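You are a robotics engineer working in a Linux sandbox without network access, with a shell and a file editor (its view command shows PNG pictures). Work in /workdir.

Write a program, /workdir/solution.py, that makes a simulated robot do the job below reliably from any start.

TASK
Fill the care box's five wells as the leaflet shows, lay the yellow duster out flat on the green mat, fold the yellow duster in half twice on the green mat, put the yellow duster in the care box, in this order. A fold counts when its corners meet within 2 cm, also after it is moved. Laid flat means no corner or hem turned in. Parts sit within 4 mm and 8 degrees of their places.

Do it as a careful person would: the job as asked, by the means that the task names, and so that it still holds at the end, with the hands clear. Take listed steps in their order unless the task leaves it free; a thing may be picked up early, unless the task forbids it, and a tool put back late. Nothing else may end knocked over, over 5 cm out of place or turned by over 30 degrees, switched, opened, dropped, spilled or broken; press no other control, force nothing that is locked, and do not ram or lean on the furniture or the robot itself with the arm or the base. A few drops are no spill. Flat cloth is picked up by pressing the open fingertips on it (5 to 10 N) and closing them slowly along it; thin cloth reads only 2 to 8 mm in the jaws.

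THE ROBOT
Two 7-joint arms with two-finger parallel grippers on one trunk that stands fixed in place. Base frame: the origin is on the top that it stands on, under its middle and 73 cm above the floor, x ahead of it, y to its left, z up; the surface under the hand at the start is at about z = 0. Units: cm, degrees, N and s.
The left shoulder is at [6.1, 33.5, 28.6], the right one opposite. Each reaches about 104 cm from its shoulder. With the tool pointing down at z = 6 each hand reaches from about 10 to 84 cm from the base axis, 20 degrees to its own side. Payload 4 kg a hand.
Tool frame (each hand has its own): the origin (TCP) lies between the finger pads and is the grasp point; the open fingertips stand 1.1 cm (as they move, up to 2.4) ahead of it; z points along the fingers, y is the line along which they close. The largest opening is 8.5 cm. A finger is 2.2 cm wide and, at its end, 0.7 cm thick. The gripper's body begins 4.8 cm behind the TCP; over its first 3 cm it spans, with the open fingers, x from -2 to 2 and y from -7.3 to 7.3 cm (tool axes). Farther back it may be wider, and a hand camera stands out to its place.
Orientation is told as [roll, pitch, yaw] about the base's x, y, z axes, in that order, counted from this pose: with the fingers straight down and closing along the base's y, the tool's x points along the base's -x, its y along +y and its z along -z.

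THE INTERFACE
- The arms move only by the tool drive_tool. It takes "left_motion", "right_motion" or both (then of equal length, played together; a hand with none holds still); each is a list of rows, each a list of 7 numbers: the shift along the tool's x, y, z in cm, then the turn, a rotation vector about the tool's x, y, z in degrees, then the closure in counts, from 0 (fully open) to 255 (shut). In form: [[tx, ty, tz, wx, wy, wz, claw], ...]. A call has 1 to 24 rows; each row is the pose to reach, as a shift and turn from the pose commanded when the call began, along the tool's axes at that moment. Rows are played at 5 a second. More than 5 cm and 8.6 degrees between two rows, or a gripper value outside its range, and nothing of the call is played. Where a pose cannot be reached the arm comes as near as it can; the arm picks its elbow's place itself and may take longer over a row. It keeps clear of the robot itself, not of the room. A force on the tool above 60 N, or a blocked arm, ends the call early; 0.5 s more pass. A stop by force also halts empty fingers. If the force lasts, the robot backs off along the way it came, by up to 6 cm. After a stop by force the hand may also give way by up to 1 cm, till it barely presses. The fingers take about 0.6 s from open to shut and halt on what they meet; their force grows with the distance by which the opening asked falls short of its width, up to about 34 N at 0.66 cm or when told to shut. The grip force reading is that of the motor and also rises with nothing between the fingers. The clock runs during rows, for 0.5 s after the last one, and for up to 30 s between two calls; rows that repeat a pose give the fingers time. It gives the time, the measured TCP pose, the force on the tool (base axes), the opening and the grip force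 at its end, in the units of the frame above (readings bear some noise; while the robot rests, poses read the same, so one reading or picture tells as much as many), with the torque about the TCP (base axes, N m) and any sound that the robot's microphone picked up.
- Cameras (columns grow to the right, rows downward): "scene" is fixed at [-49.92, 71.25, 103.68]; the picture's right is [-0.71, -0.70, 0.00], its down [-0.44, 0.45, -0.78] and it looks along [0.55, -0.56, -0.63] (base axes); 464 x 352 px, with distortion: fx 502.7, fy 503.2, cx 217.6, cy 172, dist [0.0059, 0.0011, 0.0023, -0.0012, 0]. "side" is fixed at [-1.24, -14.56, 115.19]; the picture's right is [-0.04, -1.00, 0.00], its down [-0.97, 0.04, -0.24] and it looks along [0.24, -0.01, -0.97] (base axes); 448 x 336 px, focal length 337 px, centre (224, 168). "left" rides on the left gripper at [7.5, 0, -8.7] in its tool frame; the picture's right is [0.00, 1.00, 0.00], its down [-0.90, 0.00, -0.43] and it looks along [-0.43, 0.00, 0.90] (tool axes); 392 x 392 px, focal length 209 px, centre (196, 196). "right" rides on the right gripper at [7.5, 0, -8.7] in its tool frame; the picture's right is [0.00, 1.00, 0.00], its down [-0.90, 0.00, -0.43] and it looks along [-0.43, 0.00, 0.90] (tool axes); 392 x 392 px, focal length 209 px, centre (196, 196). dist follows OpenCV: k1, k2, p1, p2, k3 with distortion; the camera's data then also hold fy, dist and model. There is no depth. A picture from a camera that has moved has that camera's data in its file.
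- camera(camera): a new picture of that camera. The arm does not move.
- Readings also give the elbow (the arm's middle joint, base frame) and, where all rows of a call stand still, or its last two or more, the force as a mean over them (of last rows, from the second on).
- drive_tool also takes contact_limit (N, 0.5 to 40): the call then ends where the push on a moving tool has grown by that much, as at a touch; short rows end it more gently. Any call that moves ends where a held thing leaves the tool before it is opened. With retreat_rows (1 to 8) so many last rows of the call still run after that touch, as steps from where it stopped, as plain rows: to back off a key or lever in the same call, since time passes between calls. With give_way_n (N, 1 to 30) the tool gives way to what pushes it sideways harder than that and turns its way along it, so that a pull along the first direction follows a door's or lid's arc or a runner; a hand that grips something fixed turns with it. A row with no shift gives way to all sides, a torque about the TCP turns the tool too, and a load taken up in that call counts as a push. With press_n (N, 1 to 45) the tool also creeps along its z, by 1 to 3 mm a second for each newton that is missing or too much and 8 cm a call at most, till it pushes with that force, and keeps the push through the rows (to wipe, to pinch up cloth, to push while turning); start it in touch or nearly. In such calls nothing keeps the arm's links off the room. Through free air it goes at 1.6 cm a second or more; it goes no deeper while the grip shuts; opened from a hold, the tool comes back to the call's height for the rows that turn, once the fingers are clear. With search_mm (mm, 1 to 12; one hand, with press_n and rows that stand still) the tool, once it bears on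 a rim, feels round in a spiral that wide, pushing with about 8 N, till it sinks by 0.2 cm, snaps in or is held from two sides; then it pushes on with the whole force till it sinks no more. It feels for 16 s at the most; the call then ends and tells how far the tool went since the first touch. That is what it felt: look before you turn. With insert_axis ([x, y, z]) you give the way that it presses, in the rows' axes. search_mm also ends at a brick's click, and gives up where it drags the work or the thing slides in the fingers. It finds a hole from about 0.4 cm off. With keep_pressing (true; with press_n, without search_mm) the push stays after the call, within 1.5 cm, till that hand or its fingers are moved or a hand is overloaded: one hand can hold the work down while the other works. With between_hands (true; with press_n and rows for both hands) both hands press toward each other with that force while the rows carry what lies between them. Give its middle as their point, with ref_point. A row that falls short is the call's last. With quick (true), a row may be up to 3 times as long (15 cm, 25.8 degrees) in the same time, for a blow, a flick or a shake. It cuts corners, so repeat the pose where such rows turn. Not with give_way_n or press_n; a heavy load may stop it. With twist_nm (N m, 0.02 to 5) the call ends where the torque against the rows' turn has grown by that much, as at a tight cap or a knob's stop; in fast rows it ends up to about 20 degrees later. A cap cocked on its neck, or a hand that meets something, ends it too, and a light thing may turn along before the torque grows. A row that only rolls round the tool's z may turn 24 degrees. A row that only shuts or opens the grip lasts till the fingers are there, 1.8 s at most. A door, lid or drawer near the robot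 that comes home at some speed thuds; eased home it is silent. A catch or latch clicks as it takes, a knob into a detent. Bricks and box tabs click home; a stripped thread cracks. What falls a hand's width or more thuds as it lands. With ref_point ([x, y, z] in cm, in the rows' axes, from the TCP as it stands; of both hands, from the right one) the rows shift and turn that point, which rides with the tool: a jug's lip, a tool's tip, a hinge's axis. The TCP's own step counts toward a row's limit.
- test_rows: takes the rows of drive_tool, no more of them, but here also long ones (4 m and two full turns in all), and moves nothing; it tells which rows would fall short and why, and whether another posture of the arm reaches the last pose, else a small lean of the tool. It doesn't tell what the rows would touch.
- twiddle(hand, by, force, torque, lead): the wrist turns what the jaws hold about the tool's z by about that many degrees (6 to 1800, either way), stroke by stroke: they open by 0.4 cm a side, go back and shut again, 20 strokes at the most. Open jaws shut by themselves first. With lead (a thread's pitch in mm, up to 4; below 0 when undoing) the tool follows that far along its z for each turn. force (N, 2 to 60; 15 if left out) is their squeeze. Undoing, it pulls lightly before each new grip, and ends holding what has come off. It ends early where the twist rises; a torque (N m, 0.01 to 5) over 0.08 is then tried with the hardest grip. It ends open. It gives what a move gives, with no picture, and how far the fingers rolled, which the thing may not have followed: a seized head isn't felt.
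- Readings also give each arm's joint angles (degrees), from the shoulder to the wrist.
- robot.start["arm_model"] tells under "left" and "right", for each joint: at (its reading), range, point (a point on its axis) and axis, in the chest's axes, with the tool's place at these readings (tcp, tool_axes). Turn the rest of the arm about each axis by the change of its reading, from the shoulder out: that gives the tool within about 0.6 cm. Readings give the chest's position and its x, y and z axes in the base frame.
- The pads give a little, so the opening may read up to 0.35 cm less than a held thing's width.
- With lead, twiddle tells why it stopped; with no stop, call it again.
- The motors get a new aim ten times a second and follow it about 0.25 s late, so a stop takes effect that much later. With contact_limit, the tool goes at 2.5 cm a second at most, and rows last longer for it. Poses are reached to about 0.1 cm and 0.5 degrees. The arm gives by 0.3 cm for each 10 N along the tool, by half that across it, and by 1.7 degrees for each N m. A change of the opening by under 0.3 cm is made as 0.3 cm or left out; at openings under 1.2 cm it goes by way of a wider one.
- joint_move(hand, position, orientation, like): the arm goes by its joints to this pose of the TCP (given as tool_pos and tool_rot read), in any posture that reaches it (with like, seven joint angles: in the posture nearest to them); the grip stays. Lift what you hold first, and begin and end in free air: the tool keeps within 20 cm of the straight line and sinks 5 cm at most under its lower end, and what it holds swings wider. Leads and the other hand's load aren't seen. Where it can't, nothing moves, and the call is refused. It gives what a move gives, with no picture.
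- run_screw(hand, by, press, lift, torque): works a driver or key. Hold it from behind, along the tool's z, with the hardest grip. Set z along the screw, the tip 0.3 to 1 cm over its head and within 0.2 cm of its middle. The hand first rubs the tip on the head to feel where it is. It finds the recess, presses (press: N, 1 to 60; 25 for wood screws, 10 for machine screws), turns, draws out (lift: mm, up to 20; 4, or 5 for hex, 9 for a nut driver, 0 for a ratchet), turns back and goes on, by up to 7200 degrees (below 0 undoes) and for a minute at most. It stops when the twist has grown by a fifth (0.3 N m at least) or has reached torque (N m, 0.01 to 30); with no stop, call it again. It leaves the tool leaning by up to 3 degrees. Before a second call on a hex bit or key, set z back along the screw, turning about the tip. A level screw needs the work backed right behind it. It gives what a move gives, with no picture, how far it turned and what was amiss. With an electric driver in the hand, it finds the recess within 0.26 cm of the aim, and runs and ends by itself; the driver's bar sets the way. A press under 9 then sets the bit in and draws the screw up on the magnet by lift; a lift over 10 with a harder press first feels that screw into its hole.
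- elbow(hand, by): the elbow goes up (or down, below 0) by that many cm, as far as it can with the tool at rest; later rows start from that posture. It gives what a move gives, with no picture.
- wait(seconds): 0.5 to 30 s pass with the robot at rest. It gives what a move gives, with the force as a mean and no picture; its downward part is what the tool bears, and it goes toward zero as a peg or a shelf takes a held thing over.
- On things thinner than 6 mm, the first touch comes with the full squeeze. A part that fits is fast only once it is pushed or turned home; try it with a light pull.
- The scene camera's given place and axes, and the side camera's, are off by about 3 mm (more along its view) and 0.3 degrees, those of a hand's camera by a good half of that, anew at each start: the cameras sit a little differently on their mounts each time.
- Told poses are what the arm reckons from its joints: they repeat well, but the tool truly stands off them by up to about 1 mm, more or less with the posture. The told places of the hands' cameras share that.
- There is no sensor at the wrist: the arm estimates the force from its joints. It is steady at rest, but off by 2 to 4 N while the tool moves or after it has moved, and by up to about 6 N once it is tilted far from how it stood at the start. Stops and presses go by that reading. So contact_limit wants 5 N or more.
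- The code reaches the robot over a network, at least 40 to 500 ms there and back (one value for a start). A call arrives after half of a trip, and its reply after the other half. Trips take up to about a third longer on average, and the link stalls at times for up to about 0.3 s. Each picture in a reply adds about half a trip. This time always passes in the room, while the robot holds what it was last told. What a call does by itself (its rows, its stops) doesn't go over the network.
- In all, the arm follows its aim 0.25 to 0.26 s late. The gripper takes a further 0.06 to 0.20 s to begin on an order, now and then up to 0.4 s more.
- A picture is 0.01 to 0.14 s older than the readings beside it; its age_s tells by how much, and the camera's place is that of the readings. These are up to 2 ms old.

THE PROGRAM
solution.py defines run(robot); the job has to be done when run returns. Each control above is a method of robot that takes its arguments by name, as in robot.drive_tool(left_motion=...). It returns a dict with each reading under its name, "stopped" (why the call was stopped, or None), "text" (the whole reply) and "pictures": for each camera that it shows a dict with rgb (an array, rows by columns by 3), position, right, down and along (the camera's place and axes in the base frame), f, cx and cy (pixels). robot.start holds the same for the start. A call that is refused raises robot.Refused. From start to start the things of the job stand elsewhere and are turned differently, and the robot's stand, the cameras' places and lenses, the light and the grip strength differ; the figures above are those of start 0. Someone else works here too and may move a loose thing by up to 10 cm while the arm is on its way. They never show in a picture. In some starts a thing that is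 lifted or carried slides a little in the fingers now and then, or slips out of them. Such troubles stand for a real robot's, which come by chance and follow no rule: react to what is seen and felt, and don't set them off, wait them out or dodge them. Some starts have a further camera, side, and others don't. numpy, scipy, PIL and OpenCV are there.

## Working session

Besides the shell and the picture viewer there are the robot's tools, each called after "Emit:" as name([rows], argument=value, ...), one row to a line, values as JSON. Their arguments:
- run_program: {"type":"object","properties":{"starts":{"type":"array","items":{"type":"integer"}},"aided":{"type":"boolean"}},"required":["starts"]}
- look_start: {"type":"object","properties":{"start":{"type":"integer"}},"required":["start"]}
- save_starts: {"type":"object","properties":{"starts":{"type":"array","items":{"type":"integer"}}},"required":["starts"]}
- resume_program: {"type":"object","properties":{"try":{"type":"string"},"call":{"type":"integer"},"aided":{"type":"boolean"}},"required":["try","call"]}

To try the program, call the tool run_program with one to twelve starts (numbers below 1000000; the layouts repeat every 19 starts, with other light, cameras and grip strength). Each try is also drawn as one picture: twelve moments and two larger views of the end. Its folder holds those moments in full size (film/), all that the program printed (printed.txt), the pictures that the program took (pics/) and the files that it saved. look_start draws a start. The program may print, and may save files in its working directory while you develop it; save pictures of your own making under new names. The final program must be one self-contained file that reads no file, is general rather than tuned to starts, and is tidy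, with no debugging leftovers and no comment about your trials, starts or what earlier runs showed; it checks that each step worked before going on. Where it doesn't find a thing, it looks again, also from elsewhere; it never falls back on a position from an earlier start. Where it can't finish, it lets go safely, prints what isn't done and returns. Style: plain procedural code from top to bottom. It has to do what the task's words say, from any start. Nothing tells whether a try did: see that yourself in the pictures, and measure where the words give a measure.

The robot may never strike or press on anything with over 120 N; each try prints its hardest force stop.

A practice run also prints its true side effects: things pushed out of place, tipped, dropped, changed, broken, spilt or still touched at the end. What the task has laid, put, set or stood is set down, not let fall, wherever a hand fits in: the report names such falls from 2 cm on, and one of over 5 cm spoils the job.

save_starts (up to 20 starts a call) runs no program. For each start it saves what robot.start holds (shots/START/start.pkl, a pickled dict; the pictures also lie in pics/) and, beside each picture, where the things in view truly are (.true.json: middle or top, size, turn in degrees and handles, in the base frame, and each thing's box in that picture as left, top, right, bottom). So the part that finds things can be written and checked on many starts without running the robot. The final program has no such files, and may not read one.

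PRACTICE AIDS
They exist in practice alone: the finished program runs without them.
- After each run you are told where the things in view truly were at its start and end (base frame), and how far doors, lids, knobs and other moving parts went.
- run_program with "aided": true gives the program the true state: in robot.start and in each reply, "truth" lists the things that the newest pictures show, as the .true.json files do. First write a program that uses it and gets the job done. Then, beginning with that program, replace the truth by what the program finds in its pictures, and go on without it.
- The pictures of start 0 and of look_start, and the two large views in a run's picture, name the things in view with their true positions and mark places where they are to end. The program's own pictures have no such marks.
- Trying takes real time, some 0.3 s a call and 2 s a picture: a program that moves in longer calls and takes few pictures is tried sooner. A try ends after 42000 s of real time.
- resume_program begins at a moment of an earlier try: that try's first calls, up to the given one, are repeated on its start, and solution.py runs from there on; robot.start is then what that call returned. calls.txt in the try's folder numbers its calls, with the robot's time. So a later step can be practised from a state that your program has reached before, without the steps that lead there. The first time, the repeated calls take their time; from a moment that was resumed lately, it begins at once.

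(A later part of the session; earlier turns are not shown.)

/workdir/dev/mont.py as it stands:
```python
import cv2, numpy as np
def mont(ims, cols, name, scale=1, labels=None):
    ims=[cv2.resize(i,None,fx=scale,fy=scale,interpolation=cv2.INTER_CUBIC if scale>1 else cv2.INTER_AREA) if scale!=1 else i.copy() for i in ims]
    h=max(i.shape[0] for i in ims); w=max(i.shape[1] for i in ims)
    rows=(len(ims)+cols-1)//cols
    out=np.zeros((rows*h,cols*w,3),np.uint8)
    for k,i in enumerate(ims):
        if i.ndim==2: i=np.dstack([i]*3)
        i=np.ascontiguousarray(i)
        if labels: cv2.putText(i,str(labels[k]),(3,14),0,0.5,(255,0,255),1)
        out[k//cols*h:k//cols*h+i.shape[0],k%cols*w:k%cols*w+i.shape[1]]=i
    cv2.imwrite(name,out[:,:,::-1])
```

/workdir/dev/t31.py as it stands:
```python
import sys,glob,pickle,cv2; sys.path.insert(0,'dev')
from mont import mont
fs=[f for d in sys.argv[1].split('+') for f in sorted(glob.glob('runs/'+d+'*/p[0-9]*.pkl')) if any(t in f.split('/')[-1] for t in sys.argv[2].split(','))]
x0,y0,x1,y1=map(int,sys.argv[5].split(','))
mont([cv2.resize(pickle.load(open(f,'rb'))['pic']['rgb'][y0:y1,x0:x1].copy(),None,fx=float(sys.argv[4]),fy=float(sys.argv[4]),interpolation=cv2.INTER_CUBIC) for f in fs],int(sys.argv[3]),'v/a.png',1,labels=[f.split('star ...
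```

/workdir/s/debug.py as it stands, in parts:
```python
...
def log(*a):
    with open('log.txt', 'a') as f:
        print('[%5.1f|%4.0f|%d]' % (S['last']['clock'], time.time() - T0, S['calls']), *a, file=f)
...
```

Emit:
run_program(starts=[81,82,83,84,85,86,87,88,89,90,91,92], aided=true)

```text
start 81: the program ran to its end; ended at 655 s after 253 calls; force stops 0; side effects: none; picture: runs/047_start81/film.png
truly, at the start (base frame, cm): oak oil bottle middle [23.9, -24.1, 5.3], turned 55.0 degrees; beeswax jar middle [20.0, 6.2, 2.4], turned -49.0 degrees; green touch-up pot middle [22.3, -9.0, 2.8], turned 164.0 degrees; blue touch-up pot middle [11.6, -13.8, 2.8], turned 58.0 degrees; cork block middle [15.7, -24.3, 3.5], turned -144.0 degrees; yellow duster middle [37.6, 67.8, 1.8], its own corners [[46.4, 68.7, 0.1], [36.5, 67.8, 0.3], [23.8, 70.0, 0.1], [43.3, 73.4, 0.1]], 29% lying open; green mat top [39.5, 33.5, 0.2], turned -90.0 degrees; care box top [44.1, -3.5, 0.8], turned -90.0 degrees; care box middle [41.0, -3.5, 1.8], turned -90.0 degrees; care leaflet middle [65.4, -9.0, 13.3], turned -90.0 degrees
truly, at the end (base frame, cm): oak oil bottle middle [23.9, -24.1, 5.3], turned 55.0 degrees; beeswax jar middle [20.0, 6.2, 2.4], turned -49.0 degrees; green touch-up pot middle [22.3, -9.0, 2.8], turned 164.0 degrees; blue touch-up pot middle [11.6, -13.8, 2.8], turned 58.0 degrees; cork block middle [15.7, -24.3, 3.5], turned -144.0 degrees; yellow duster middle [44.0, 30.3, 0.5], its own corners [[37.0, 47.0, 0.3], [36.5, 44.8, 0.4], [38.5, 13.5, 1.4], [37.2, 17.0, 0.3]], 52% lying open; green mat top [39.5, 33.5, 0.2], turned -90.0 degrees; care box top [44.1, -3.5, 0.8], turned -90.0 degrees; care box middle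 [41.0, -3.5, 1.8], turned -90.0 degrees; care leaflet middle [65.4, -9.0, 13.3], turned -90.0 degrees

start 82: the program ran to its end; ended at 690 s after 314 calls; force stops 0; side effects: none; picture: runs/047_start82/film.png
truly, at the start (base frame, cm): oak oil bottle middle [22.8, -27.4, 5.3], turned -136.0 degrees; beeswax jar middle [5.6, -11.6, 2.4], turned 79.0 degrees; green touch-up pot middle [1.1, -20.2, 2.8], turned 138.0 degrees; blue touch-up pot middle [39.3, -42.7, 2.8], turned 47.0 degrees; cork block middle [9.5, 2.5, 3.5], turned -35.0 degrees; yellow duster middle [27.6, 51.5, 1.4], its own corners [[35.0, 56.0, 0.1], [27.0, 50.6, 0.4], [15.2, 47.2, 0.1], [29.0, 56.9, -5.9]], 30% lying open; green mat top [39.5, 13.5, 0.2], turned -90.0 degrees; care box top [44.1, -23.5, 0.8], turned -90.0 degrees; care box middle [41.0, -23.5, 1.8], turned -90.0 degrees; care leaflet middle [65.4, -29.0, 13.3], turned -90.0 degrees
truly, at the end (base frame, cm): oak oil bottle middle [22.8, -27.4, 5.3], turned -136.0 degrees; beeswax jar middle [5.6, -11.6, 2.4], turned 79.0 degrees; green touch-up pot middle [1.1, -20.2, 2.8], turned 138.0 degrees; blue touch-up pot middle [39.3, -42.7, 2.8], turned 47.0 degrees; cork block middle [9.5, 2.5, 3.5], turned -35.0 degrees; yellow duster middle [47.4, 9.5, 0.6], its own corners [[39.8, 22.1, 1.0], [39.8, 22.3, 0.4], [38.1, -4.0, 0.3], [37.9, -2.9, 0.4]], 46% lying open; green mat top [39.5, 13.5, 0.2], turned -90.0 degrees; care box top [44.1, -23.5, 0.8], turned -90.0 degrees; care box middle [41.0, -23.5, 1.8], turned -90.0 degrees; care leaflet middle [65.4, -29.0, 13.3], turned -90.0 degrees

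start 83: the program ran to its end; ended at 788 s after 343 calls; force stops 0; side effects: none; picture: runs/047_start83/film.png
truly, at the start (base frame, cm): oak oil bottle middle [13.2, -15.5, 5.3], turned -144.0 degrees; beeswax jar middle [20.5, -39.7, 2.4], turned -94.0 degrees; green touch-up pot middle [22.1, -25.7, 2.8], turned -173.0 degrees; blue touch-up pot middle [19.7, -11.7, 2.8], turned 8.0 degrees; cork block middle [36.1, -39.4, 3.5], turned -93.0 degrees; yellow duster middle [33.1, 50.7, 1.7], its own corners [[40.7, 51.5, 0.1], [32.2, 49.3, 1.0], [19.3, 51.5, 0.1], [38.0, 54.9, 1.2]], 27% lying open; green mat top [39.5, 13.5, 0.2], turned -90.0 degrees; care box top [44.1, -23.5, 0.8], turned -90.0 degrees; care leaflet middle [65.4, -29.0, 13.3], turned -90.0 degrees; care box middle [41.0, -23.5, 1.8], turned -90.0 degrees
truly, at the end (base frame, cm): oak oil bottle middle [13.2, -15.5, 5.3], turned -144.0 degrees; beeswax jar middle [20.5, -39.7, 2.4], turned -94.0 degrees; green touch-up pot middle [22.1, -25.7, 2.8], turned -173.0 degrees; blue touch-up pot middle [19.7, -11.7, 2.8], turned 8.0 degrees; cork block middle [36.1, -39.4, 3.5], turned -93.0 degrees; yellow duster middle [37.5, 14.4, 0.4], its own corners [[53.5, 29.5, 0.9], [52.0, -2.1, 0.3], [25.3, -1.0, 0.3], [22.6, 29.7, 1.4]], 93% lying open; green mat top [39.5, 13.5, 0.2], turned -90.0 degrees; care box top [44.1, -23.5, 0.8], turned -90.0 degrees; care box middle [41.0, -23.5, 1.8], turned -90.0 degrees
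Not done: fill the wells, lay the duster out flat, fold it twice, put it in the box (time).

start 84: the program ran to its end; ended at 517 s after 221 calls; force stops 0; side effects: none; picture: runs/047_start84/film.png
truly, at the start (base frame, cm): oak oil bottle middle [6.7, -11.4, 5.3], turned -142.0 degrees; beeswax jar middle [21.1, -8.2, 2.4], turned 174.0 degrees; green touch-up pot middle [37.5, -34.0, 2.8], turned 168.0 degrees; blue touch-up pot middle [7.4, -18.3, 2.8], turned 38.0 degrees; cork block middle [9.6, 3.9, 3.5], turned -55.0 degrees; yellow duster middle [31.6, 59.4, 1.8], its own corners [[38.8, 63.4, 0.1], [32.6, 56.1, 0.1], [20.1, 58.3, 0.1], [35.5, 66.8, -3.7]], 30% lying open; green mat top [39.5, 23.5, 0.2], turned -90.0 degrees; care box top [44.1, -13.5, 0.8], turned -90.0 degrees; care box middle [41.0, -13.5, 1.8], turned -90.0 degrees; care leaflet middle [65.4, -19.0, 13.3], turned -90.0 degrees
truly, at the end (base frame, cm): oak oil bottle middle [6.7, -11.4, 5.3], turned -142.0 degrees; beeswax jar middle [21.1, -8.2, 2.4], turned 174.0 degrees; green touch-up pot middle [37.5, -34.0, 2.8], turned 168.0 degrees; blue touch-up pot middle [7.4, -18.3, 2.8], turned 38.0 degrees; cork block middle [9.6, 3.9, 3.5], turned -55.0 degrees; yellow duster middle [49.1, 20.9, 0.5], its own corners [[45.7, 3.5, 0.3], [43.4, 5.9, 1.2], [39.4, 34.6, 0.5], [39.5, 34.8, 0.4]], 50% lying open; green mat top [39.5, 23.5, 0.2], turned -90.0 degrees; care box top [44.1, -13.5, 0.8], turned -90.0 degrees; care box middle [41.0, -13.5, 1.8], turned -90.0 degrees; care leaflet middle [65.4, -19.0, 13.3], turned -90.0 degrees

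start 85: the program ran to its end; ended at 673 s after 288 calls; force stops 0; side effects: none; picture: runs/047_start85/film.png
truly, at the start (base frame, cm): oak oil bottle middle [6.3, -22.3, 5.3], turned -80.0 degrees; beeswax jar middle [11.0, -4.2, 2.4], turned -41.0 degrees; green touch-up pot middle [10.7, 20.4, 2.8], turned -115.0 degrees; blue touch-up pot middle [14.9, -25.3, 2.8], turned 19.0 degrees; cork block middle [10.5, 5.3, 3.5], turned -165.0 degrees; yellow duster middle [27.6, 65.2, 1.4], its own corners [[35.3, 69.5, 0.1], [26.4, 64.6, 0.1], [16.4, 64.1, 0.1], [29.7, 72.5, -4.5]], 32% lying open; green mat top [34.5, 28.5, 0.2], turned -90.0 degrees; care box top [39.1, -8.5, 0.8], turned -90.0 degrees; care box middle [36.0, -8.5, 1.8], turned -90.0 degrees; care leaflet middle [60.4, -14.0, 13.3], turned -90.0 degrees
truly, at the end (base frame, cm): oak oil bottle middle [6.3, -22.3, 5.3], turned -80.0 degrees; beeswax jar middle [11.0, -4.2, 2.4], turned -41.0 degrees; green touch-up pot middle [10.7, 20.4, 2.8], turned -115.0 degrees; blue touch-up pot middle [14.9, -25.3, 2.8], turned 19.0 degrees; cork block middle [10.5, 5.3, 3.5], turned -165.0 degrees; yellow duster middle [45.2, 24.8, 0.4], its own corners [[37.2, 40.4, 0.3], [38.1, 38.8, 1.8], [38.0, 9.3, 0.3], [38.2, 8.8, 0.3]], 51% lying open; green mat top [34.5, 28.5, 0.2], turned -90.0 degrees; care box top [39.1, -8.5, 0.8], turned -90.0 degrees; care box middle [36.0, -8.5, 1.8], turned -90.0 degrees; care leaflet middle [60.4, -14.0, 13.3], turned -90.0 degrees

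start 86: the program ran to its end; ended at 800 s after 374 calls; force stops 0; side effects: none; picture: runs/047_start86/film.png
truly, at the start (base frame, cm): oak oil bottle middle [21.7, -25.6, 5.3], turned 153.0 degrees; beeswax jar middle [1.5, 11.4, 2.4], turned 41.0 degrees; green touch-up pot middle [10.1, 10.2, 2.8], turned 60.0 degrees; blue touch-up pot middle [6.2, -9.4, 2.8], turned -155.0 degrees; cork block middle [17.7, 5.9, 3.5], turned 155.0 degrees; yellow duster middle [38.0, 67.2, 1.8], its own corners [[43.8, 71.5, 0.1], [37.9, 66.5, 0.3], [25.7, 63.7, 0.1], [36.2, 77.9, -0.3]], 31% lying open; green mat top [39.5, 33.5, 0.2], turned -90.0 degrees; care box top [44.1, -3.5, 0.8], turned -90.0 degrees; care box middle [41.0, -3.5, 1.8], turned -90.0 degrees; care leaflet middle [65.4, -9.0, 13.3], turned -90.0 degrees
truly, at the end (base frame, cm): oak oil bottle middle [21.7, -25.6, 5.3], turned 153.0 degrees; beeswax jar middle [1.5, 11.4, 2.4], turned 41.0 degrees; green touch-up pot middle [10.1, 10.2, 2.8], turned 60.0 degrees; blue touch-up pot middle [6.2, -9.4, 2.8], turned -155.0 degrees; cork block middle [17.7, 5.9, 3.5], turned 155.0 degrees; yellow duster middle [53.6, 31.9, 0.4], its own corners [[47.9, 15.4, 0.6], [44.6, 46.9, 0.3], [44.7, 46.5, 0.9], [48.1, 15.4, 0.8]], 51% lying open; green mat top [39.5, 33.5, 0.2], turned -90.0 degrees; care box top [44.1, -3.5, 0.8], turned -90.0 degrees; care box middle [41.0, -3.5, 1.8], turned -90.0 degrees

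start 87: the program ran to its end; ended at 676 s after 311 calls; force stops 0; side effects: none; picture: runs/047_start87/film.png
truly, at the start (base frame, cm): oak oil bottle middle [16.0, -5.3, 5.3], turned 88.0 degrees; beeswax jar middle [9.0, -7.3, 2.4], turned 81.0 degrees; green touch-up pot middle [15.5, -23.0, 2.8], turned 50.0 degrees; blue touch-up pot middle [4.2, 10.0, 2.8], turned -114.0 degrees; cork block middle [7.8, -17.2, 3.5], turned 1.0 degrees; yellow duster middle [21.0, 59.2, 1.7], its own corners [[29.1, 60.4, 0.1], [20.1, 58.9, 0.1], [8.2, 60.8, 0.1], [24.6, 69.7, 0.1]], 31% lying open; green mat top [34.5, 28.5, 0.2], turned -90.0 degrees; care box top [39.1, -8.5, 0.8], turned -90.0 degrees; care box middle [36.0, -8.5, 1.8], turned -90.0 degrees; care leaflet middle [60.4, -14.0, 13.3], turned -90.0 degrees
truly, at the end (base frame, cm): oak oil bottle middle [16.0, -5.3, 5.3], turned 88.0 degrees; beeswax jar middle [9.0, -7.3, 2.4], turned 81.0 degrees; green touch-up pot middle [15.5, -23.0, 2.8], turned 50.0 degrees; blue touch-up pot middle [4.2, 10.0, 2.8], turned -114.0 degrees; cork block middle [7.8, -17.2, 3.5], turned 1.0 degrees; yellow duster middle [47.0, 26.5, 0.5], its own corners [[39.3, 11.7, 0.3], [38.3, 12.7, 0.3], [39.3, 40.8, 0.6], [39.4, 41.0, 0.5]], 49% lying open; green mat top [34.5, 28.5, 0.2], turned -90.0 degrees; care box top [39.1, -8.5, 0.8], turned -90.0 degrees; care box middle [36.0, -8.5, 1.8], turned -90.0 degrees; care leaflet middle [60.4, -14.0, 13.3], turned -90.0 degrees

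start 88: the program ran to its end; ended at 505 s after 212 calls; force stops 0; side effects: none; picture: runs/047_start88/film.png
truly, at the start (base frame, cm): oak oil bottle middle [14.4, -23.6, 5.3], turned 76.0 degrees; beeswax jar middle [20.8, -3.0, 2.4], turned 146.0 degrees; green touch-up pot middle [7.4, 13.9, 2.8], turned -128.0 degrees; blue touch-up pot middle [7.0, -7.4, 2.8], turned -159.0 degrees; cork block middle [14.4, -11.4, 3.5], turned -142.0 degrees; yellow duster middle [37.2, 61.8, 1.8], its own corners [[45.1, 65.4, 0.1], [36.6, 61.1, 0.1], [23.2, 60.0, 0.1], [39.8, 70.2, 0.1]], 29% lying open; green mat top [39.5, 33.5, 0.2], turned -90.0 degrees; care box top [44.1, -3.5, 0.8], turned -90.0 degrees; care box middle [41.0, -3.5, 1.8], turned -90.0 degrees; care leaflet middle [65.4, -9.0, 13.3], turned -90.0 degrees
truly, at the end (base frame, cm): oak oil bottle middle [14.4, -23.6, 5.3], turned 76.0 degrees; beeswax jar middle [20.8, -3.0, 2.4], turned 146.0 degrees; green touch-up pot middle [7.4, 13.9, 2.8], turned -128.0 degrees; blue touch-up pot middle [7.0, -7.4, 2.8], turned -159.0 degrees; cork block middle [14.4, -11.4, 3.5], turned -142.0 degrees; yellow duster middle [48.0, 31.3, 0.5], its own corners [[38.8, 45.4, 0.3], [41.7, 16.1, 0.3], [42.1, 15.6, 0.7], [38.5, 45.2, 0.3]], 50% lying open; green mat top [39.5, 33.5, 0.2], turned -90.0 degrees; care box top [44.1, -3.5, 0.8], turned -90.0 degrees; care box middle [41.0, -3.5, 1.8], turned -90.0 degrees; care leaflet middle [65.4, -9.0, 13.3], turned -90.0 degrees

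start 89: the program ran to its end; ended at 989 s after 464 calls; force stops 0; side effects: none; picture: runs/047_start89/film.png
truly, at the start (base frame, cm): oak oil bottle middle [35.3, -44.0, 5.3], turned -168.0 degrees; beeswax jar middle [4.9, -15.7, 2.4], turned -130.0 degrees; green touch-up pot middle [17.3, -11.8, 2.8], turned 87.0 degrees; blue touch-up pot middle [0.1, -23.7, 2.8], turned 130.0 degrees; cork block middle [17.7, -23.7, 3.5], turned 18.0 degrees; yellow duster middle [29.3, 51.0, 1.7], its own corners [[36.3, 57.5, 0.1], [29.7, 48.1, 0.1], [17.6, 46.9, 0.1], [28.9, 61.1, 0.1]], 31% lying open; green mat top [34.5, 18.5, 0.2], turned -90.0 degrees; care box top [39.1, -18.5, 0.8], turned -90.0 degrees; care leaflet middle [60.4, -24.0, 13.3], turned -90.0 degrees; care box middle [36.0, -18.5, 1.8], turned -90.0 degrees
truly, at the end (base frame, cm): oak oil bottle middle [35.3, -44.0, 5.3], turned -168.0 degrees; beeswax jar middle [4.9, -15.7, 2.4], turned -130.0 degrees; green touch-up pot middle [17.3, -11.8, 2.8], turned 87.0 degrees; blue touch-up pot middle [0.1, -23.7, 2.8], turned 130.0 degrees; cork block middle [17.7, -23.7, 3.5], turned 18.0 degrees; yellow duster middle [44.1, 13.8, 0.6], its own corners [[37.0, -0.6, 1.1], [40.3, 29.6, 0.5], [40.2, 30.0, 0.3], [38.4, -0.4, 1.6]], 45% lying open; green mat top [34.5, 18.5, 0.2], turned -90.0 degrees; care box top [39.1, -18.5, 0.8], turned -90.0 degrees; care box middle [36.0, -18.5, 1.8], turned -90.0 degrees; care leaflet middle [60.4, -24.0, 13.3], turned -90.0 degrees

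start 90: the program ran to its end; ended at 727 s after 296 calls; force stops 0; side effects: none; picture: runs/047_start90/film.png
truly, at the start (base frame, cm): oak oil bottle middle [12.6, 6.4, 5.3], turned -121.0 degrees; beeswax jar middle [14.8, -5.8, 2.4], turned -123.0 degrees; green touch-up pot middle [19.1, 4.5, 2.8], turned 4.0 degrees; blue touch-up pot middle [29.9, -23.8, 2.8], turned 30.0 degrees; cork block middle [3.4, -11.9, 3.5], turned 131.0 degrees; yellow duster middle [28.9, 66.1, 1.8], its own corners [[37.5, 70.1, 0.1], [31.5, 62.0, 0.1], [17.4, 65.9, 0.1], [32.8, 75.5, 0.4]], 32% lying open; green mat top [39.5, 33.5, 0.2], turned -90.0 degrees; care box top [44.1, -3.5, 0.8], turned -90.0 degrees; care box middle [41.0, -3.5, 1.8], turned -90.0 degrees; care leaflet middle [65.4, -9.0, 13.3], turned -90.0 degrees
truly, at the end (base frame, cm): oak oil bottle middle [12.6, 6.4, 5.3], turned -121.0 degrees; beeswax jar middle [14.8, -5.8, 2.4], turned -123.0 degrees; green touch-up pot middle [19.1, 4.5, 2.8], turned 4.0 degrees; blue touch-up pot middle [29.9, -23.8, 2.8], turned 30.0 degrees; cork block middle [3.4, -11.9, 3.5], turned 131.0 degrees; yellow duster middle [43.1, 37.3, 0.7], its own corners [[34.4, 42.9, 0.4], [34.8, 43.3, 0.9], [34.4, 44.1, 0.8], [35.5, 44.0, 0.4]], 27% lying open; green mat top [39.5, 33.5, 0.2], turned -90.0 degrees; care box top [44.1, -3.5, 0.8], turned -90.0 degrees; care box middle [41.0, -3.5, 1.8], turned -90.0 degrees; care leaflet middle [65.4, -9.0, 13.3], turned -90.0 degrees

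start 91: the program ran to its end; ended at 959 s after 447 calls; force stops 0; side effects: none; picture: runs/047_start91/film.png
truly, at the start (base frame, cm): oak oil bottle middle [33.7, -38.8, 5.3], turned 158.0 degrees; beeswax jar middle [20.3, -3.8, 2.4], turned 140.0 degrees; green touch-up pot middle [13.4, 12.3, 2.8], turned 133.0 degrees; blue touch-up pot middle [19.9, -28.2, 2.8], turned -1.0 degrees; cork block middle [6.0, 7.6, 3.5], turned 9.0 degrees; yellow duster middle [28.3, 57.9, 1.7], its own corners [[37.9, 57.7, 0.1], [27.8, 54.1, 0.5], [15.9, 63.0, 0.1], [36.2, 65.1, 0.1]], 33% lying open; green mat top [39.5, 23.5, 0.2], turned -90.0 degrees; care box top [44.1, -13.5, 0.8], turned -90.0 degrees; care box middle [41.0, -13.5, 1.8], turned -90.0 degrees; care leaflet middle [65.4, -19.0, 13.3], turned -90.0 degrees
truly, at the end (base frame, cm): oak oil bottle middle [33.7, -38.8, 5.3], turned 158.0 degrees; beeswax jar middle [20.3, -3.8, 2.4], turned 140.0 degrees; green touch-up pot middle [13.4, 12.3, 2.8], turned 133.0 degrees; blue touch-up pot middle [19.9, -28.2, 2.8], turned -1.0 degrees; cork block middle [6.0, 7.6, 3.5], turned 9.0 degrees; yellow duster middle [44.7, 20.7, 0.6], its own corners [[37.9, 36.1, 0.5], [38.1, 36.3, 0.5], [38.9, 5.0, 0.3], [38.9, 5.3, 0.5]], 48% lying open; green mat top [39.5, 23.5, 0.2], turned -90.0 degrees; care box top [44.1, -13.5, 0.8], turned -90.0 degrees; care box middle [41.0, -13.5, 1.8], turned -90.0 degrees

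start 92: the program ran to its end; ended at 651 s after 325 calls; force stops 0; side effects: none; picture: runs/047_start92/film.png
truly, at the start (base frame, cm): oak oil bottle middle [23.2, -9.2, 5.3], turned -17.0 degrees; beeswax jar middle [2.2, -15.4, 2.4], turned -58.0 degrees; green touch-up pot middle [8.7, 16.0, 2.8], turned 105.0 degrees; blue touch-up pot middle [29.1, -38.6, 2.8], turned -22.0 degrees; cork block middle [18.8, -17.6, 3.5], turned 98.0 degrees; yellow duster middle [29.9, 54.4, 2.0], its own corners [[37.3, 57.9, 0.1], [29.4, 54.6, 0.8], [18.2, 54.1, 0.1], [33.0, 62.6, 0.1]], 29% lying open; green mat top [39.5, 23.5, 0.2], turned -90.0 degrees; care box top [44.1, -13.5, 0.8], turned -90.0 degrees; care box middle [41.0, -13.5, 1.8], turned -90.0 degrees; care leaflet middle [65.4, -19.0, 13.3], turned -90.0 degrees
truly, at the end (base frame, cm): oak oil bottle middle [23.2, -9.2, 5.3], turned -17.0 degrees; beeswax jar middle [2.2, -15.4, 2.4], turned -58.0 degrees; green touch-up pot middle [8.7, 16.0, 2.8], turned 105.0 degrees; blue touch-up pot middle [29.1, -38.6, 2.8], turned -22.0 degrees; cork block middle [18.8, -17.6, 3.5], turned 98.0 degrees; yellow duster middle [52.2, 15.5, 0.6], its own corners [[49.1, 31.9, 0.4], [41.9, 2.3, 0.3], [41.9, 2.5, 0.5], [48.9, 31.2, 0.9]], 47% lying open; green mat top [39.5, 23.5, 0.2], turned -90.0 degrees; care box top [44.1, -13.5, 0.8], turned -90.0 degrees; care box middle [41.0, -13.5, 1.8], turned -90.0 degrees; care leaflet middle [65.4, -19.0, 13.3], turned -90.0 degrees
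```

```bash
cd /workdir; mkdir -p bak/s_047; cp s/*.py bak/s_047/; cat > dev/t41.py <<'E'
import sys,glob,re,ast,numpy as np
np.set_printoptions(precision=1,suppress=True,linewidth=200)
rows=[]
for d in sorted(glob.glob('runs/'+sys.argv[1]+'*')):
    T=None
    for l in open(d+'/log.txt'):
        m=re.search(r'VAR (\{.*\}) (\d+)',l)
        if m: T=dict(ast.literal_eval(m.group(1)),k=int(m.group(2)),st=d[-2:],t=l[1:18]); rows.append(T); continue
        if T is None: continue
        if 'RESULT flat' in l: T=None; continue
        m=re.search(r'\] (\w+) duster (\[\[.*\]\])',l)
        if m: T.setdefault(m.group(1),np.array(ast.literal_eval(m.group(2))))
        m=re.search(r'pinched \[(.*?)\] \[(.*?)\]',l)
        if m: T.setdefault('pin',(float(m.group(1)),float(m.group(2))))
        m=re.search(r'GAPS (\[.*?\]) (\[.*?\]) \[(.*?)\] \[(.*?)\]',l)
        if m: T['gaps']=ast.literal_eval(m.group(1))+ast.literal_eval(m.group(2)); T['tip']=np.array(m.group(4).split(),float)
        m=re.search(r'RESULT fold2 (.*)',l)
        if m: T['res']=m.group(1)
        m=re.search(r'STRIP \[(.*)\]',l)
        if m: T.setdefault('strips',[]).append(np.array(m.group(1).split(),float)[[1,2]].tolist())
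def order(C):
    o=np.argsort(-C[:,1]); L,R=o[:2],o[2:]
    L=L[np.argsort(-C[L,2])]   # top first
    top=L[0]; rt=[k for k in R if (k-top)%2==1][0]
    return [top,L[1],[k for k in R if k!=rt][0],rt]
for T in sorted(rows,key=lambda T:(T['mode'],T['k'])):
    s='%-2s %s k%d tilt%3d pin %s '%(T['mode'],T['st'],T['k'],T['tilt'],T.get('pin'))
    if 'grip' in T:
        C=T['before']; o=order(C)
        def d(C,c): 
            e=np.linalg.norm((C[o]-c)[:,:2],axis=1); return e
        b=d(C,C.mean(0)); g=d(T['grip'],T['tip'])
        s+='R %s legs(Lt Lb Rb Rt) %s  dL %.1f dR %.1f (was %.1f %.1f) range %.1f'%(T['gaps'][1::2],g,g[1]-g[0],g[2]-g[3],b[1]-b[0],b[2]-b[3],np.ptp(g))
    print(s,T.get('res',''),T.get('strips',[''])[-1])
E
python3 dev/t41.py 047
```

```text
Traceback (most recent call last):
  File "/workdir/dev/t41.py", line 14, in <module>
    if m: T.setdefault('pin',(float(m.group(1)),float(m.group(2))))
                              ~~~~~^^^^^^^^^^^^
ValueError: could not convert string to float: '0.36, 0.68'
```

```bash
cd /workdir; sed -i "s/pinched \\\\\[(.\*?)\\\\\] \\\\\[(.\*?)\\\\\]/pinched \\\\[([0-9.]*)\\\\] \\\\[([0-9.]*)\\\\]/" dev/t41.py; grep -n pinched dev/t41.py; python3 dev/t41.py 047
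```

```text
13:        m=re.search(r'pinched \[([0-9.]*)\] \[([0-9.]*)\]',l)
A  82 k0 tilt  0 pin (0.27, 0.27)   [1.0, 30.9]
A  86 k0 tilt -9 pin (0.19, 0.19)   [0.3, 31.1]
A  87 k1 tilt  0 pin (0.6, 0.41) R [0.43, 0.43] legs(Lt Lb Rb Rt) [10.5 10.7 10.6  9.5]  dL 0.2 dR 1.0 (was 0.1 -0.2) range 1.2  [1.4, 28.1]
A  88 k1 tilt  0 pin (0.24, 0.24)   [0.3, 31.0]
A  90 k1 tilt -9 pin (0.55, 0.48) R [0.43, 0.43] legs(Lt Lb Rb Rt) [10.9 10.7 10.9 11.1]  dL -0.2 dR -0.2 (was 0.4 -0.4) range 0.4 [0.8, 0.9, 1.1, 1.2, 1.3, 1.6] 
A  92 k3 tilt -9 pin (0.68, 0.24)   [0.7, 29.5]
M  81 k0 tilt -9 pin (0.47, 0.47) R [0.36, 0.36] legs(Lt Lb Rb Rt) [11.2 11.7 11.7 11.6]  dL 0.4 dR 0.1 (was 0.7 -0.3) range 0.5  [0.6, 29.5]
M  85 k0 tilt  0 pin (0.37, 0.37) R [0.37, 0.37] legs(Lt Lb Rb Rt) [ 9.6 11.4 11.8 11.3]  dL 1.9 dR 0.4 (was 1.1 -0.0) range 2.2  [1.8, 29.5]
M  87 k0 tilt -9 pin (0.65, 0.53) R [0.36, 0.36] legs(Lt Lb Rb Rt) [11.6 11.5 11.5 11.4]  dL -0.1 dR 0.1 (was -0.3 0.3) range 0.2  [0.4, 29.7]
M  82 k1 tilt  0 pin (0.65, 0.41) R [0.35, 0.35] legs(Lt Lb Rb Rt) [10.1 10.4 11.4 10. ]  dL 0.3 dR 1.4 (was 0.0 0.3) range 1.4  [1.1, 25.1]
M  84 k1 tilt  0 pin (0.87, 0.19)   [0.6, 30.9]
M  90 k1 tilt  0 pin (0.48, 0.48) R [0.36, 0.36] legs(Lt Lb Rb Rt) [ 9.9 11.3 11.2 11.2]  dL 1.4 dR 0.0 (was 0.3 -0.3) range 1.4  [1.3, 28.0]
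M  92 k1 tilt  0 pin (0.61, 0.61) R [0.41, 0.41] legs(Lt Lb Rb Rt) [10.8 11.2 11.7 11.6]  dL 0.3 dR 0.2 (was 0.5 -0.3) range 0.9  [0.6, 30.3]
M  86 k4 tilt -9 pin (0.34, 0.3)   [0.4, 31.2]
Z1 91 k0 tilt -9 pin (0.36, 0.32)   
Z1 92 k0 tilt  0 pin (0.0, 0.0)   [1.2, 30.5]
Z1 82 k1 tilt  0 pin (0.59, 0.24)   [1.0, 31.1]
Z1 86 k1 tilt -9 pin (0.49, 0.46) R [0.42, 0.42] legs(Lt Lb Rb Rt) [ 9.6 10.5 11.1 10.6]  dL 0.9 dR 0.4 (was 0.2 0.3) range 1.5  [1.0, 30.3]
Z1 88 k2 tilt  0 pin (0.51, 0.51) R [0.4, 0.4] legs(Lt Lb Rb Rt) [9.6 9.6 9.4 9.4]  dL 0.1 dR -0.1 (was -0.3 0.2) range 0.3  [0.6, 29.3]
Z2 89 k0 tilt  0 pin (0.24, 0.24)   
Z2 92 k1 tilt  0 pin (0.2, 0.2)   [1.3, 30.1]
Z2 82 k2 tilt  0 pin (0.65, 0.41) R [0.43, 0.43] legs(Lt Lb Rb Rt) [ 7.8  8.2 11.   9.4]  dL 0.4 dR 1.6 (was -0.3 0.7) range 3.2  [0.9, 29.7]
Z2 86 k2 tilt -9 pin (0.53, 0.53) R [0.72, 0.72] legs(Lt Lb Rb Rt) [ 9.9 10.8 11.  10.8]  dL 0.9 dR 0.2 (was 0.9 0.4) range 1.2  [1.0, 30.5]
Z3 82 k0 tilt  0 pin (0.73, 0.59) R [0.51, 0.51] legs(Lt Lb Rb Rt) [ 9.6  9.6 12.2 12. ]  dL 0.1 dR 0.2 (was -0.1 0.3) range 2.6  [0.4, 31.1]
Z3 84 k0 tilt  0 pin (0.15, 0.15)   [0.7, 30.9]
Z3 90 k0 tilt  0 pin None   [0.4, 31.0]
Z3 92 k0 tilt  0 pin (0.65, 0.24)   [0.6, 31.0]
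Z3 86 k3 tilt -9 pin (0.34, 0.3)   [0.6, 31.0]
Z4 87 k0 tilt -9 pin (0.6, 0.41) R [0.48, 0.48] legs(Lt Lb Rb Rt) [11.  10.8 11.1 10.8]  dL -0.2 dR 0.2 (was -0.2 0.4) range 0.3  [0.5, 30.6]
Z4 88 k0 tilt -9 pin (0.51, 0.51) R [1.89, 0.4] legs(Lt Lb Rb Rt) [11.1 11.3 12.1 12.3]  dL 0.2 dR -0.2 (was -0.1 -0.0) range 1.2  [0.4, 30.4]
Z4 90 k0 tilt  0 pin None   [0.7, 31.3]
Z4 84 k2 tilt  0 pin (0.56, 0.53) R [0.28, 0.28] legs(Lt Lb Rb Rt) [12.7 12.4 12.4 15. ]  dL -0.3 dR -2.6 (was -0.3 -0.6) range 2.7  [3.3, 29.0]
Z4 92 k2 tilt  0 pin (0.82, 0.24)   [0.8, 30.8]
Z4 86 k5 tilt -9 pin (0.3, 0.3)   [0.4, 30.5]
```

```bash
cd /workdir; cat > dev/t42.py <<'E'
import sys,glob,re,ast,numpy as np
np.set_printoptions(precision=1,suppress=True,linewidth=200)
for pat in sys.argv[1].split('+'):
  for d in sorted(glob.glob('runs/'+pat+'*')):
    T=None
    for l in open(d+'/log.txt'):
        m=re.search(r'\] (\w+) duster (\[\[.*\]\])',l)
        if m:
            C=np.array(ast.literal_eval(m.group(2))); t=m.group(1)
            if t=='fold1': T={'fold1':C,'g':[]}
            elif t in('op','smooth'): T=None
            elif T is not None: T.setdefault(t,C)
        if T is None: continue
        m=re.search(r'GAPS (\[.*?\])',l)
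        if m: T['g'].append(ast.literal_eval(m.group(1)))
        m=re.search(r'RESULT (fold2|stow) .*, (\S+)\]',l)
        if m and 'laid' in T and m.group(1)=='fold2':
            C=T['fold1']; o=np.argsort(-C[:,1]); L,R=o[:2],o[2:]; top=L[np.argmax(C[L,2])]
            rt=[k for k in R if (k-top)%2==1][0]; o=[top,[k for k in L if k!=top][0],[k for k in R if k!=rt][0],rt]
            s=d[5:8]+' '+d[-2:]
            for t in('fold1','arch','ridge'):
                if t in T: y=T[t][o,1]; s+=' | %s %4.1f %4.1f'%(t,y[1]-y[0],y[3]-y[2])
            F=T['fold2'][o]; s+=' | laid y %s x %s z %s'%(F[:,1]-F[:,1].mean(),F[:,0]-F[:,0].mean(),F[:,2])
            print(s,m.group(2),T['g'][0] if T['g'] else '')
E
python3 dev/t42.py 044+045+046
```

```text
044 38 | fold1  1.3  0.1 | arch  1.1  0.3 | ridge  2.3  0.7 | laid y [ 0.3  4.8 -0.8 -4.1] x [ 1.   5.1 -1.8 -4.1] z [2.5 0.3 0.3 0.8] 12.8 [0.29, 0.36]
044 39 | fold1 -0.1  0.1 | arch  0.1  0.2 | ridge  0.3  0.4 | laid y [-0.5  0.4  0.5 -0.3] x [-0.7  0.   0.4  0.2] z [0.3 0.3 0.3 0.3] 1.5 [0.4, 0.44]
044 40 | fold1  0.4 -0.1 | arch  0.5  0.0 | ridge  0.5  0.0 | laid y [-3.4  2.7  2.5 -1.7] x [-5.1  4.2  4.2 -3.5] z [0.9 0.5 0.3 0.8] 11.1 [0.53, 1.12]
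044 41 | fold1  0.3 -0.1 | arch  0.4  0.0 | ridge  0.3 -0.1 | laid y [-0.6  0.3  0.7 -0.4] x [-0.6 -0.5  1.   0.2] z [0.6 0.5 0.5 0.4] 2.1 [0.56, 0.59]
044 44 | fold1 -0.2  0.0 | arch -0.2  0.2 | ridge -0.1  0.3 | laid y [ 0.2  0.7  0.1 -0.9] x [-0.1  0.6 -0.1 -0.4] z [0.9 1.3 0.3 0.3] 2.1 [0.53, 0.45]
044 45 | fold1  0.6 -0.1 | arch  0.7 -0.1 | ridge  0.7  0.3 | laid y [-0.3  1.2  1.  -1.9] x [-1.2 -0.3  0.3  1. ] z [1.1 1.  0.3 0.5] 3.4 [0.45, 0.39]
044 47 | fold1 -2.5  2.6 | arch -2.4  2.3 | ridge -2.2  2.7 | laid y [-0.9  1.   0.8 -0.9] x [-6.9  4.7  7.5 -5.2] z [0.4 0.3 0.3 0.3] 14.5 [0.26, 0.26]
044 48 | fold1 -0.4  0.4 | arch -0.4  0.6 | ridge  0.0  1.0 | laid y [ 0.1  0.4  0.6 -1.2] x [-0.6  0.2  0.4 -0.1] z [1.7 1.3 0.3 1.1] 2.0 [0.45, 0.48]
045 57 | fold1 -0.4  0.1 | arch -0.4  0.0 | ridge -0.4  0.0 | laid y [ 1.   0.7 -2.7  1. ] x [-1.1 -1.1  2.5 -0.4] z [0.3 0.6 0.3 0.3] 5.2 [0.51, 0.51]
045 58 | fold1  0.9 -0.1 | arch  0.8 -0.1 | ridge  1.0  0.0 | laid y [-0.7  0.7  0.4 -0.3] x [ 0.  -0.4  0.3 -0.1] z [1.7 0.5 0.4 0.4] 1.9 [0.35, 0.65]
045 59 | fold1  0.7  0.0 | arch  0.8  0.1 | ridge  0.5  0.1 | laid y [-0.6  0.2  0.7 -0.4] x [-0.6 -0.9  1.3  0.2] z [0.7 0.7 0.5 0.3] 2.3 [0.52, 0.48]
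045 59 | fold1  0.8 -0.7 | arch  0.8 -0.5 | ridge  0.7 -0.1 | laid y [-0.7  0.4  0.8 -0.6] x [-0.7 -0.8  1.7 -0.1] z [1.2 0.4 0.3 0.3] 3.0 [0.4, 0.48]
045 60 | fold1 -0.5  0.4 | arch -0.4  0.5 | ridge -0.1  0.3 | laid y [-0.2  0.6  0.5 -1. ] x [ 0.   1.2 -0.3 -0.9] z [0.6 0.7 0.3 0.3] 2.7 [0.48, 0.41]
045 61 | fold1  0.6 -0.7 | arch  0.9 -0.2 | ridge  1.7 -0.2 | laid y [-1.8  0.7  0.9  0.3] x [-1.6 -1.1  2.1  0.6] z [0.3 0.3 0.7 0.5] 4.6 [0.44, 0.51]
045 61 | fold1  0.2 -0.4 | arch  0.4 -0.3 | ridge  0.1 -0.2 | laid y [ 0.9  1.   0.4 -2.3] x [-0.9 -0.7  0.2  1.4] z [1.9 1.3 0.3 0.3] 4.3 [0.37, 0.51]
045 63 | fold1  1.2 -0.7 | arch  1.3 -0.5 | ridge  1.3 -0.3 | laid y [ 0.3  0.7  0.5 -1.5] x [ 0.2 -0.8  0.7 -0. ] z [3.3 0.7 1.  1.8] 2.8 [0.51, 0.47]
045 64 | fold1  0.2  0.0 | arch  0.3  0.2 | ridge  0.2 -0.5 | laid y [-0.1  0.8  0.4 -1. ] x [-0.5 -0.   0.6 -0. ] z [1.1 0.5 0.3 0.3] 1.8 [0.4, 0.45]
045 65 | fold1 -0.3  0.1 | arch -0.5  0.0 | ridge -0.5 -0.1 | laid y [ 0.4 -0.4 -0.6  0.6] x [-0.4 -0.5 -0.1  0.9] z [0.5 0.8 0.4 0.6] 1.7 [0.53, 0.81]
045 65 | fold1 -0.6  0.1 | arch -0.7  0.0 | ridge -1.7 -0.1 | laid y [-2.2 -3.4  2.1  3.4] x [-5.  -3.3  5.   3.3] z [0.9 0.5 0.4 0.3] 10.9 [0.4, 0.37]
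045 66 | fold1 -0.4  0.0 | arch -0.4  0.0 | ridge -0.7 -0.1 | laid y [ 0.1  0.3 -1.1  0.6] x [-0.3 -0.1  0.   0.4] z [1.  1.1 0.3 0.3] 1.7 [0.53, 0.49]
045 67 | fold1 -0.8  0.3 | arch -0.9  0.2 | ridge -0.8  0.1 | laid y [ 0.5 -0.8 -0.4  0.7] x [-0.4 -0.5  0.   0.9] z [0.5 0.9 0.4 0.3] 2.1 [0.36, 0.6]
045 68 | fold1  0.4 -0.7 | arch  0.5 -0.5 | ridge  0.6 -0.4 | laid y [ 1.3  4.9 -2.8 -3.4] x [-0.4  4.3 -2.2 -1.6] z [0.3 0.4 0.4 0.9] 10.2 [0.47, 0.47]
045 68 | fold1 -1.7  0.1 | arch -1.1  0.3 | ridge -0.9  0.4 | laid y [ 0.6  0.7  0.1 -1.3] x [-0.2  0.2  0.2 -0.2] z [1.  0.3 0.3 0.5] 2.1 [0.47, 0.39]
046 69 | fold1 -0.2  0.6 | arch -0.1  0.7 | ridge -0.2  0.5 | laid y [ 0.9  0.9  0.3 -2. ] x [-0.6 -0.4  0.1  0.9] z [2.2 1.8 0.9 0.3] 3.8 [0.49, 0.49]
046 70 | fold1  0.0  0.3 | arch  0.3  0.5 | ridge  0.5  0.6 | laid y [-0.7  1.   0.6 -0.9] x [-0.8  0.5  0.2  0.1] z [1.5 0.3 0.3 0.3] 2.5 [0.56, 0.59]
046 71 | fold1 -0.3  0.2 | arch  0.0  0.4 | ridge  0.0  0.4 | laid y [-0.1  0.6  0.4 -0.8] x [-0.7  0.5  0.3 -0. ] z [0.4 0.4 0.3 0.3] 1.5 [0.45, 0.45]
046 72 | fold1  0.3 -0.2 | arch  0.4 -0.1 | ridge  0.5 -0.1 | laid y [-0.2  0.5  0.4 -0.5] x [ 0.1 -0.6  0.8 -0.2] z [1.1 0.6 0.6 0.3] 1.4 [0.61, 0.47]
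046 73 | fold1  1.0 -0.2 | arch  1.1 -0.1 | ridge  0.8  0.0 | laid y [-0.3  0.6  0.5 -0.7] x [ 0.2 -0.2  0.5 -0.3] z [2.6 0.7 0.3 0.3] 2.5 [0.53, 0.49]
046 74 | fold1  1.1 -0.4 | arch  1.2 -0.3 | ridge  1.4  0.6 | laid y [-1.   0.9  1.  -1. ] x [-0.2 -0.2  1.1 -0.6] z [0.5 0.4 0.4 0.3] 2.7 [0.55, 0.48]
046 76 | fold1  0.5  0.2 | arch  0.5  0.3 | ridge  0.3 -0.1 | laid y [ 0.1  0.5  0.1 -0.7] x [ 0.3 -0.4  0.4 -0.4] z [0.7 0.5 0.4 0.4] 1.2 [0.49, 0.43]
046 77 | fold1  0.7 -0.2 | arch  0.8 -0.1 | ridge  0.7  0.0 | laid y [-0.9  0.8  0.8 -0.7] x [-0.4 -0.1  0.9 -0.2] z [1.1 0.4 0.3 0.4] 2.3 [0.37, 0.88]
046 79 | fold1  0.7 -0.5 | arch  0.7 -0.3 | ridge  1.9 -0.3 | laid y [-1.   1.1  0.9 -0.9] x [-0.4 -0.5  1.1 -0. ] z [0.8 0.5 0.4 0.3] 2.5 [0.53, 1.15]
046 80 | fold1  0.5 -0.3 | arch  0.6 -0.1 | ridge  0.7 -0.1 | laid y [-0.1  0.8  0.1 -0.9] x [-0.1 -0.4  0.5  0.1] z [1.3 0.9 0.6 0.5] 1.8 [0.48, 0.64]
```

```bash
cd /workdir; python3 dev/t31.py 047 _arch,ridge_r 6 1.0 60,60,332,300
```

```text
(no output)
```

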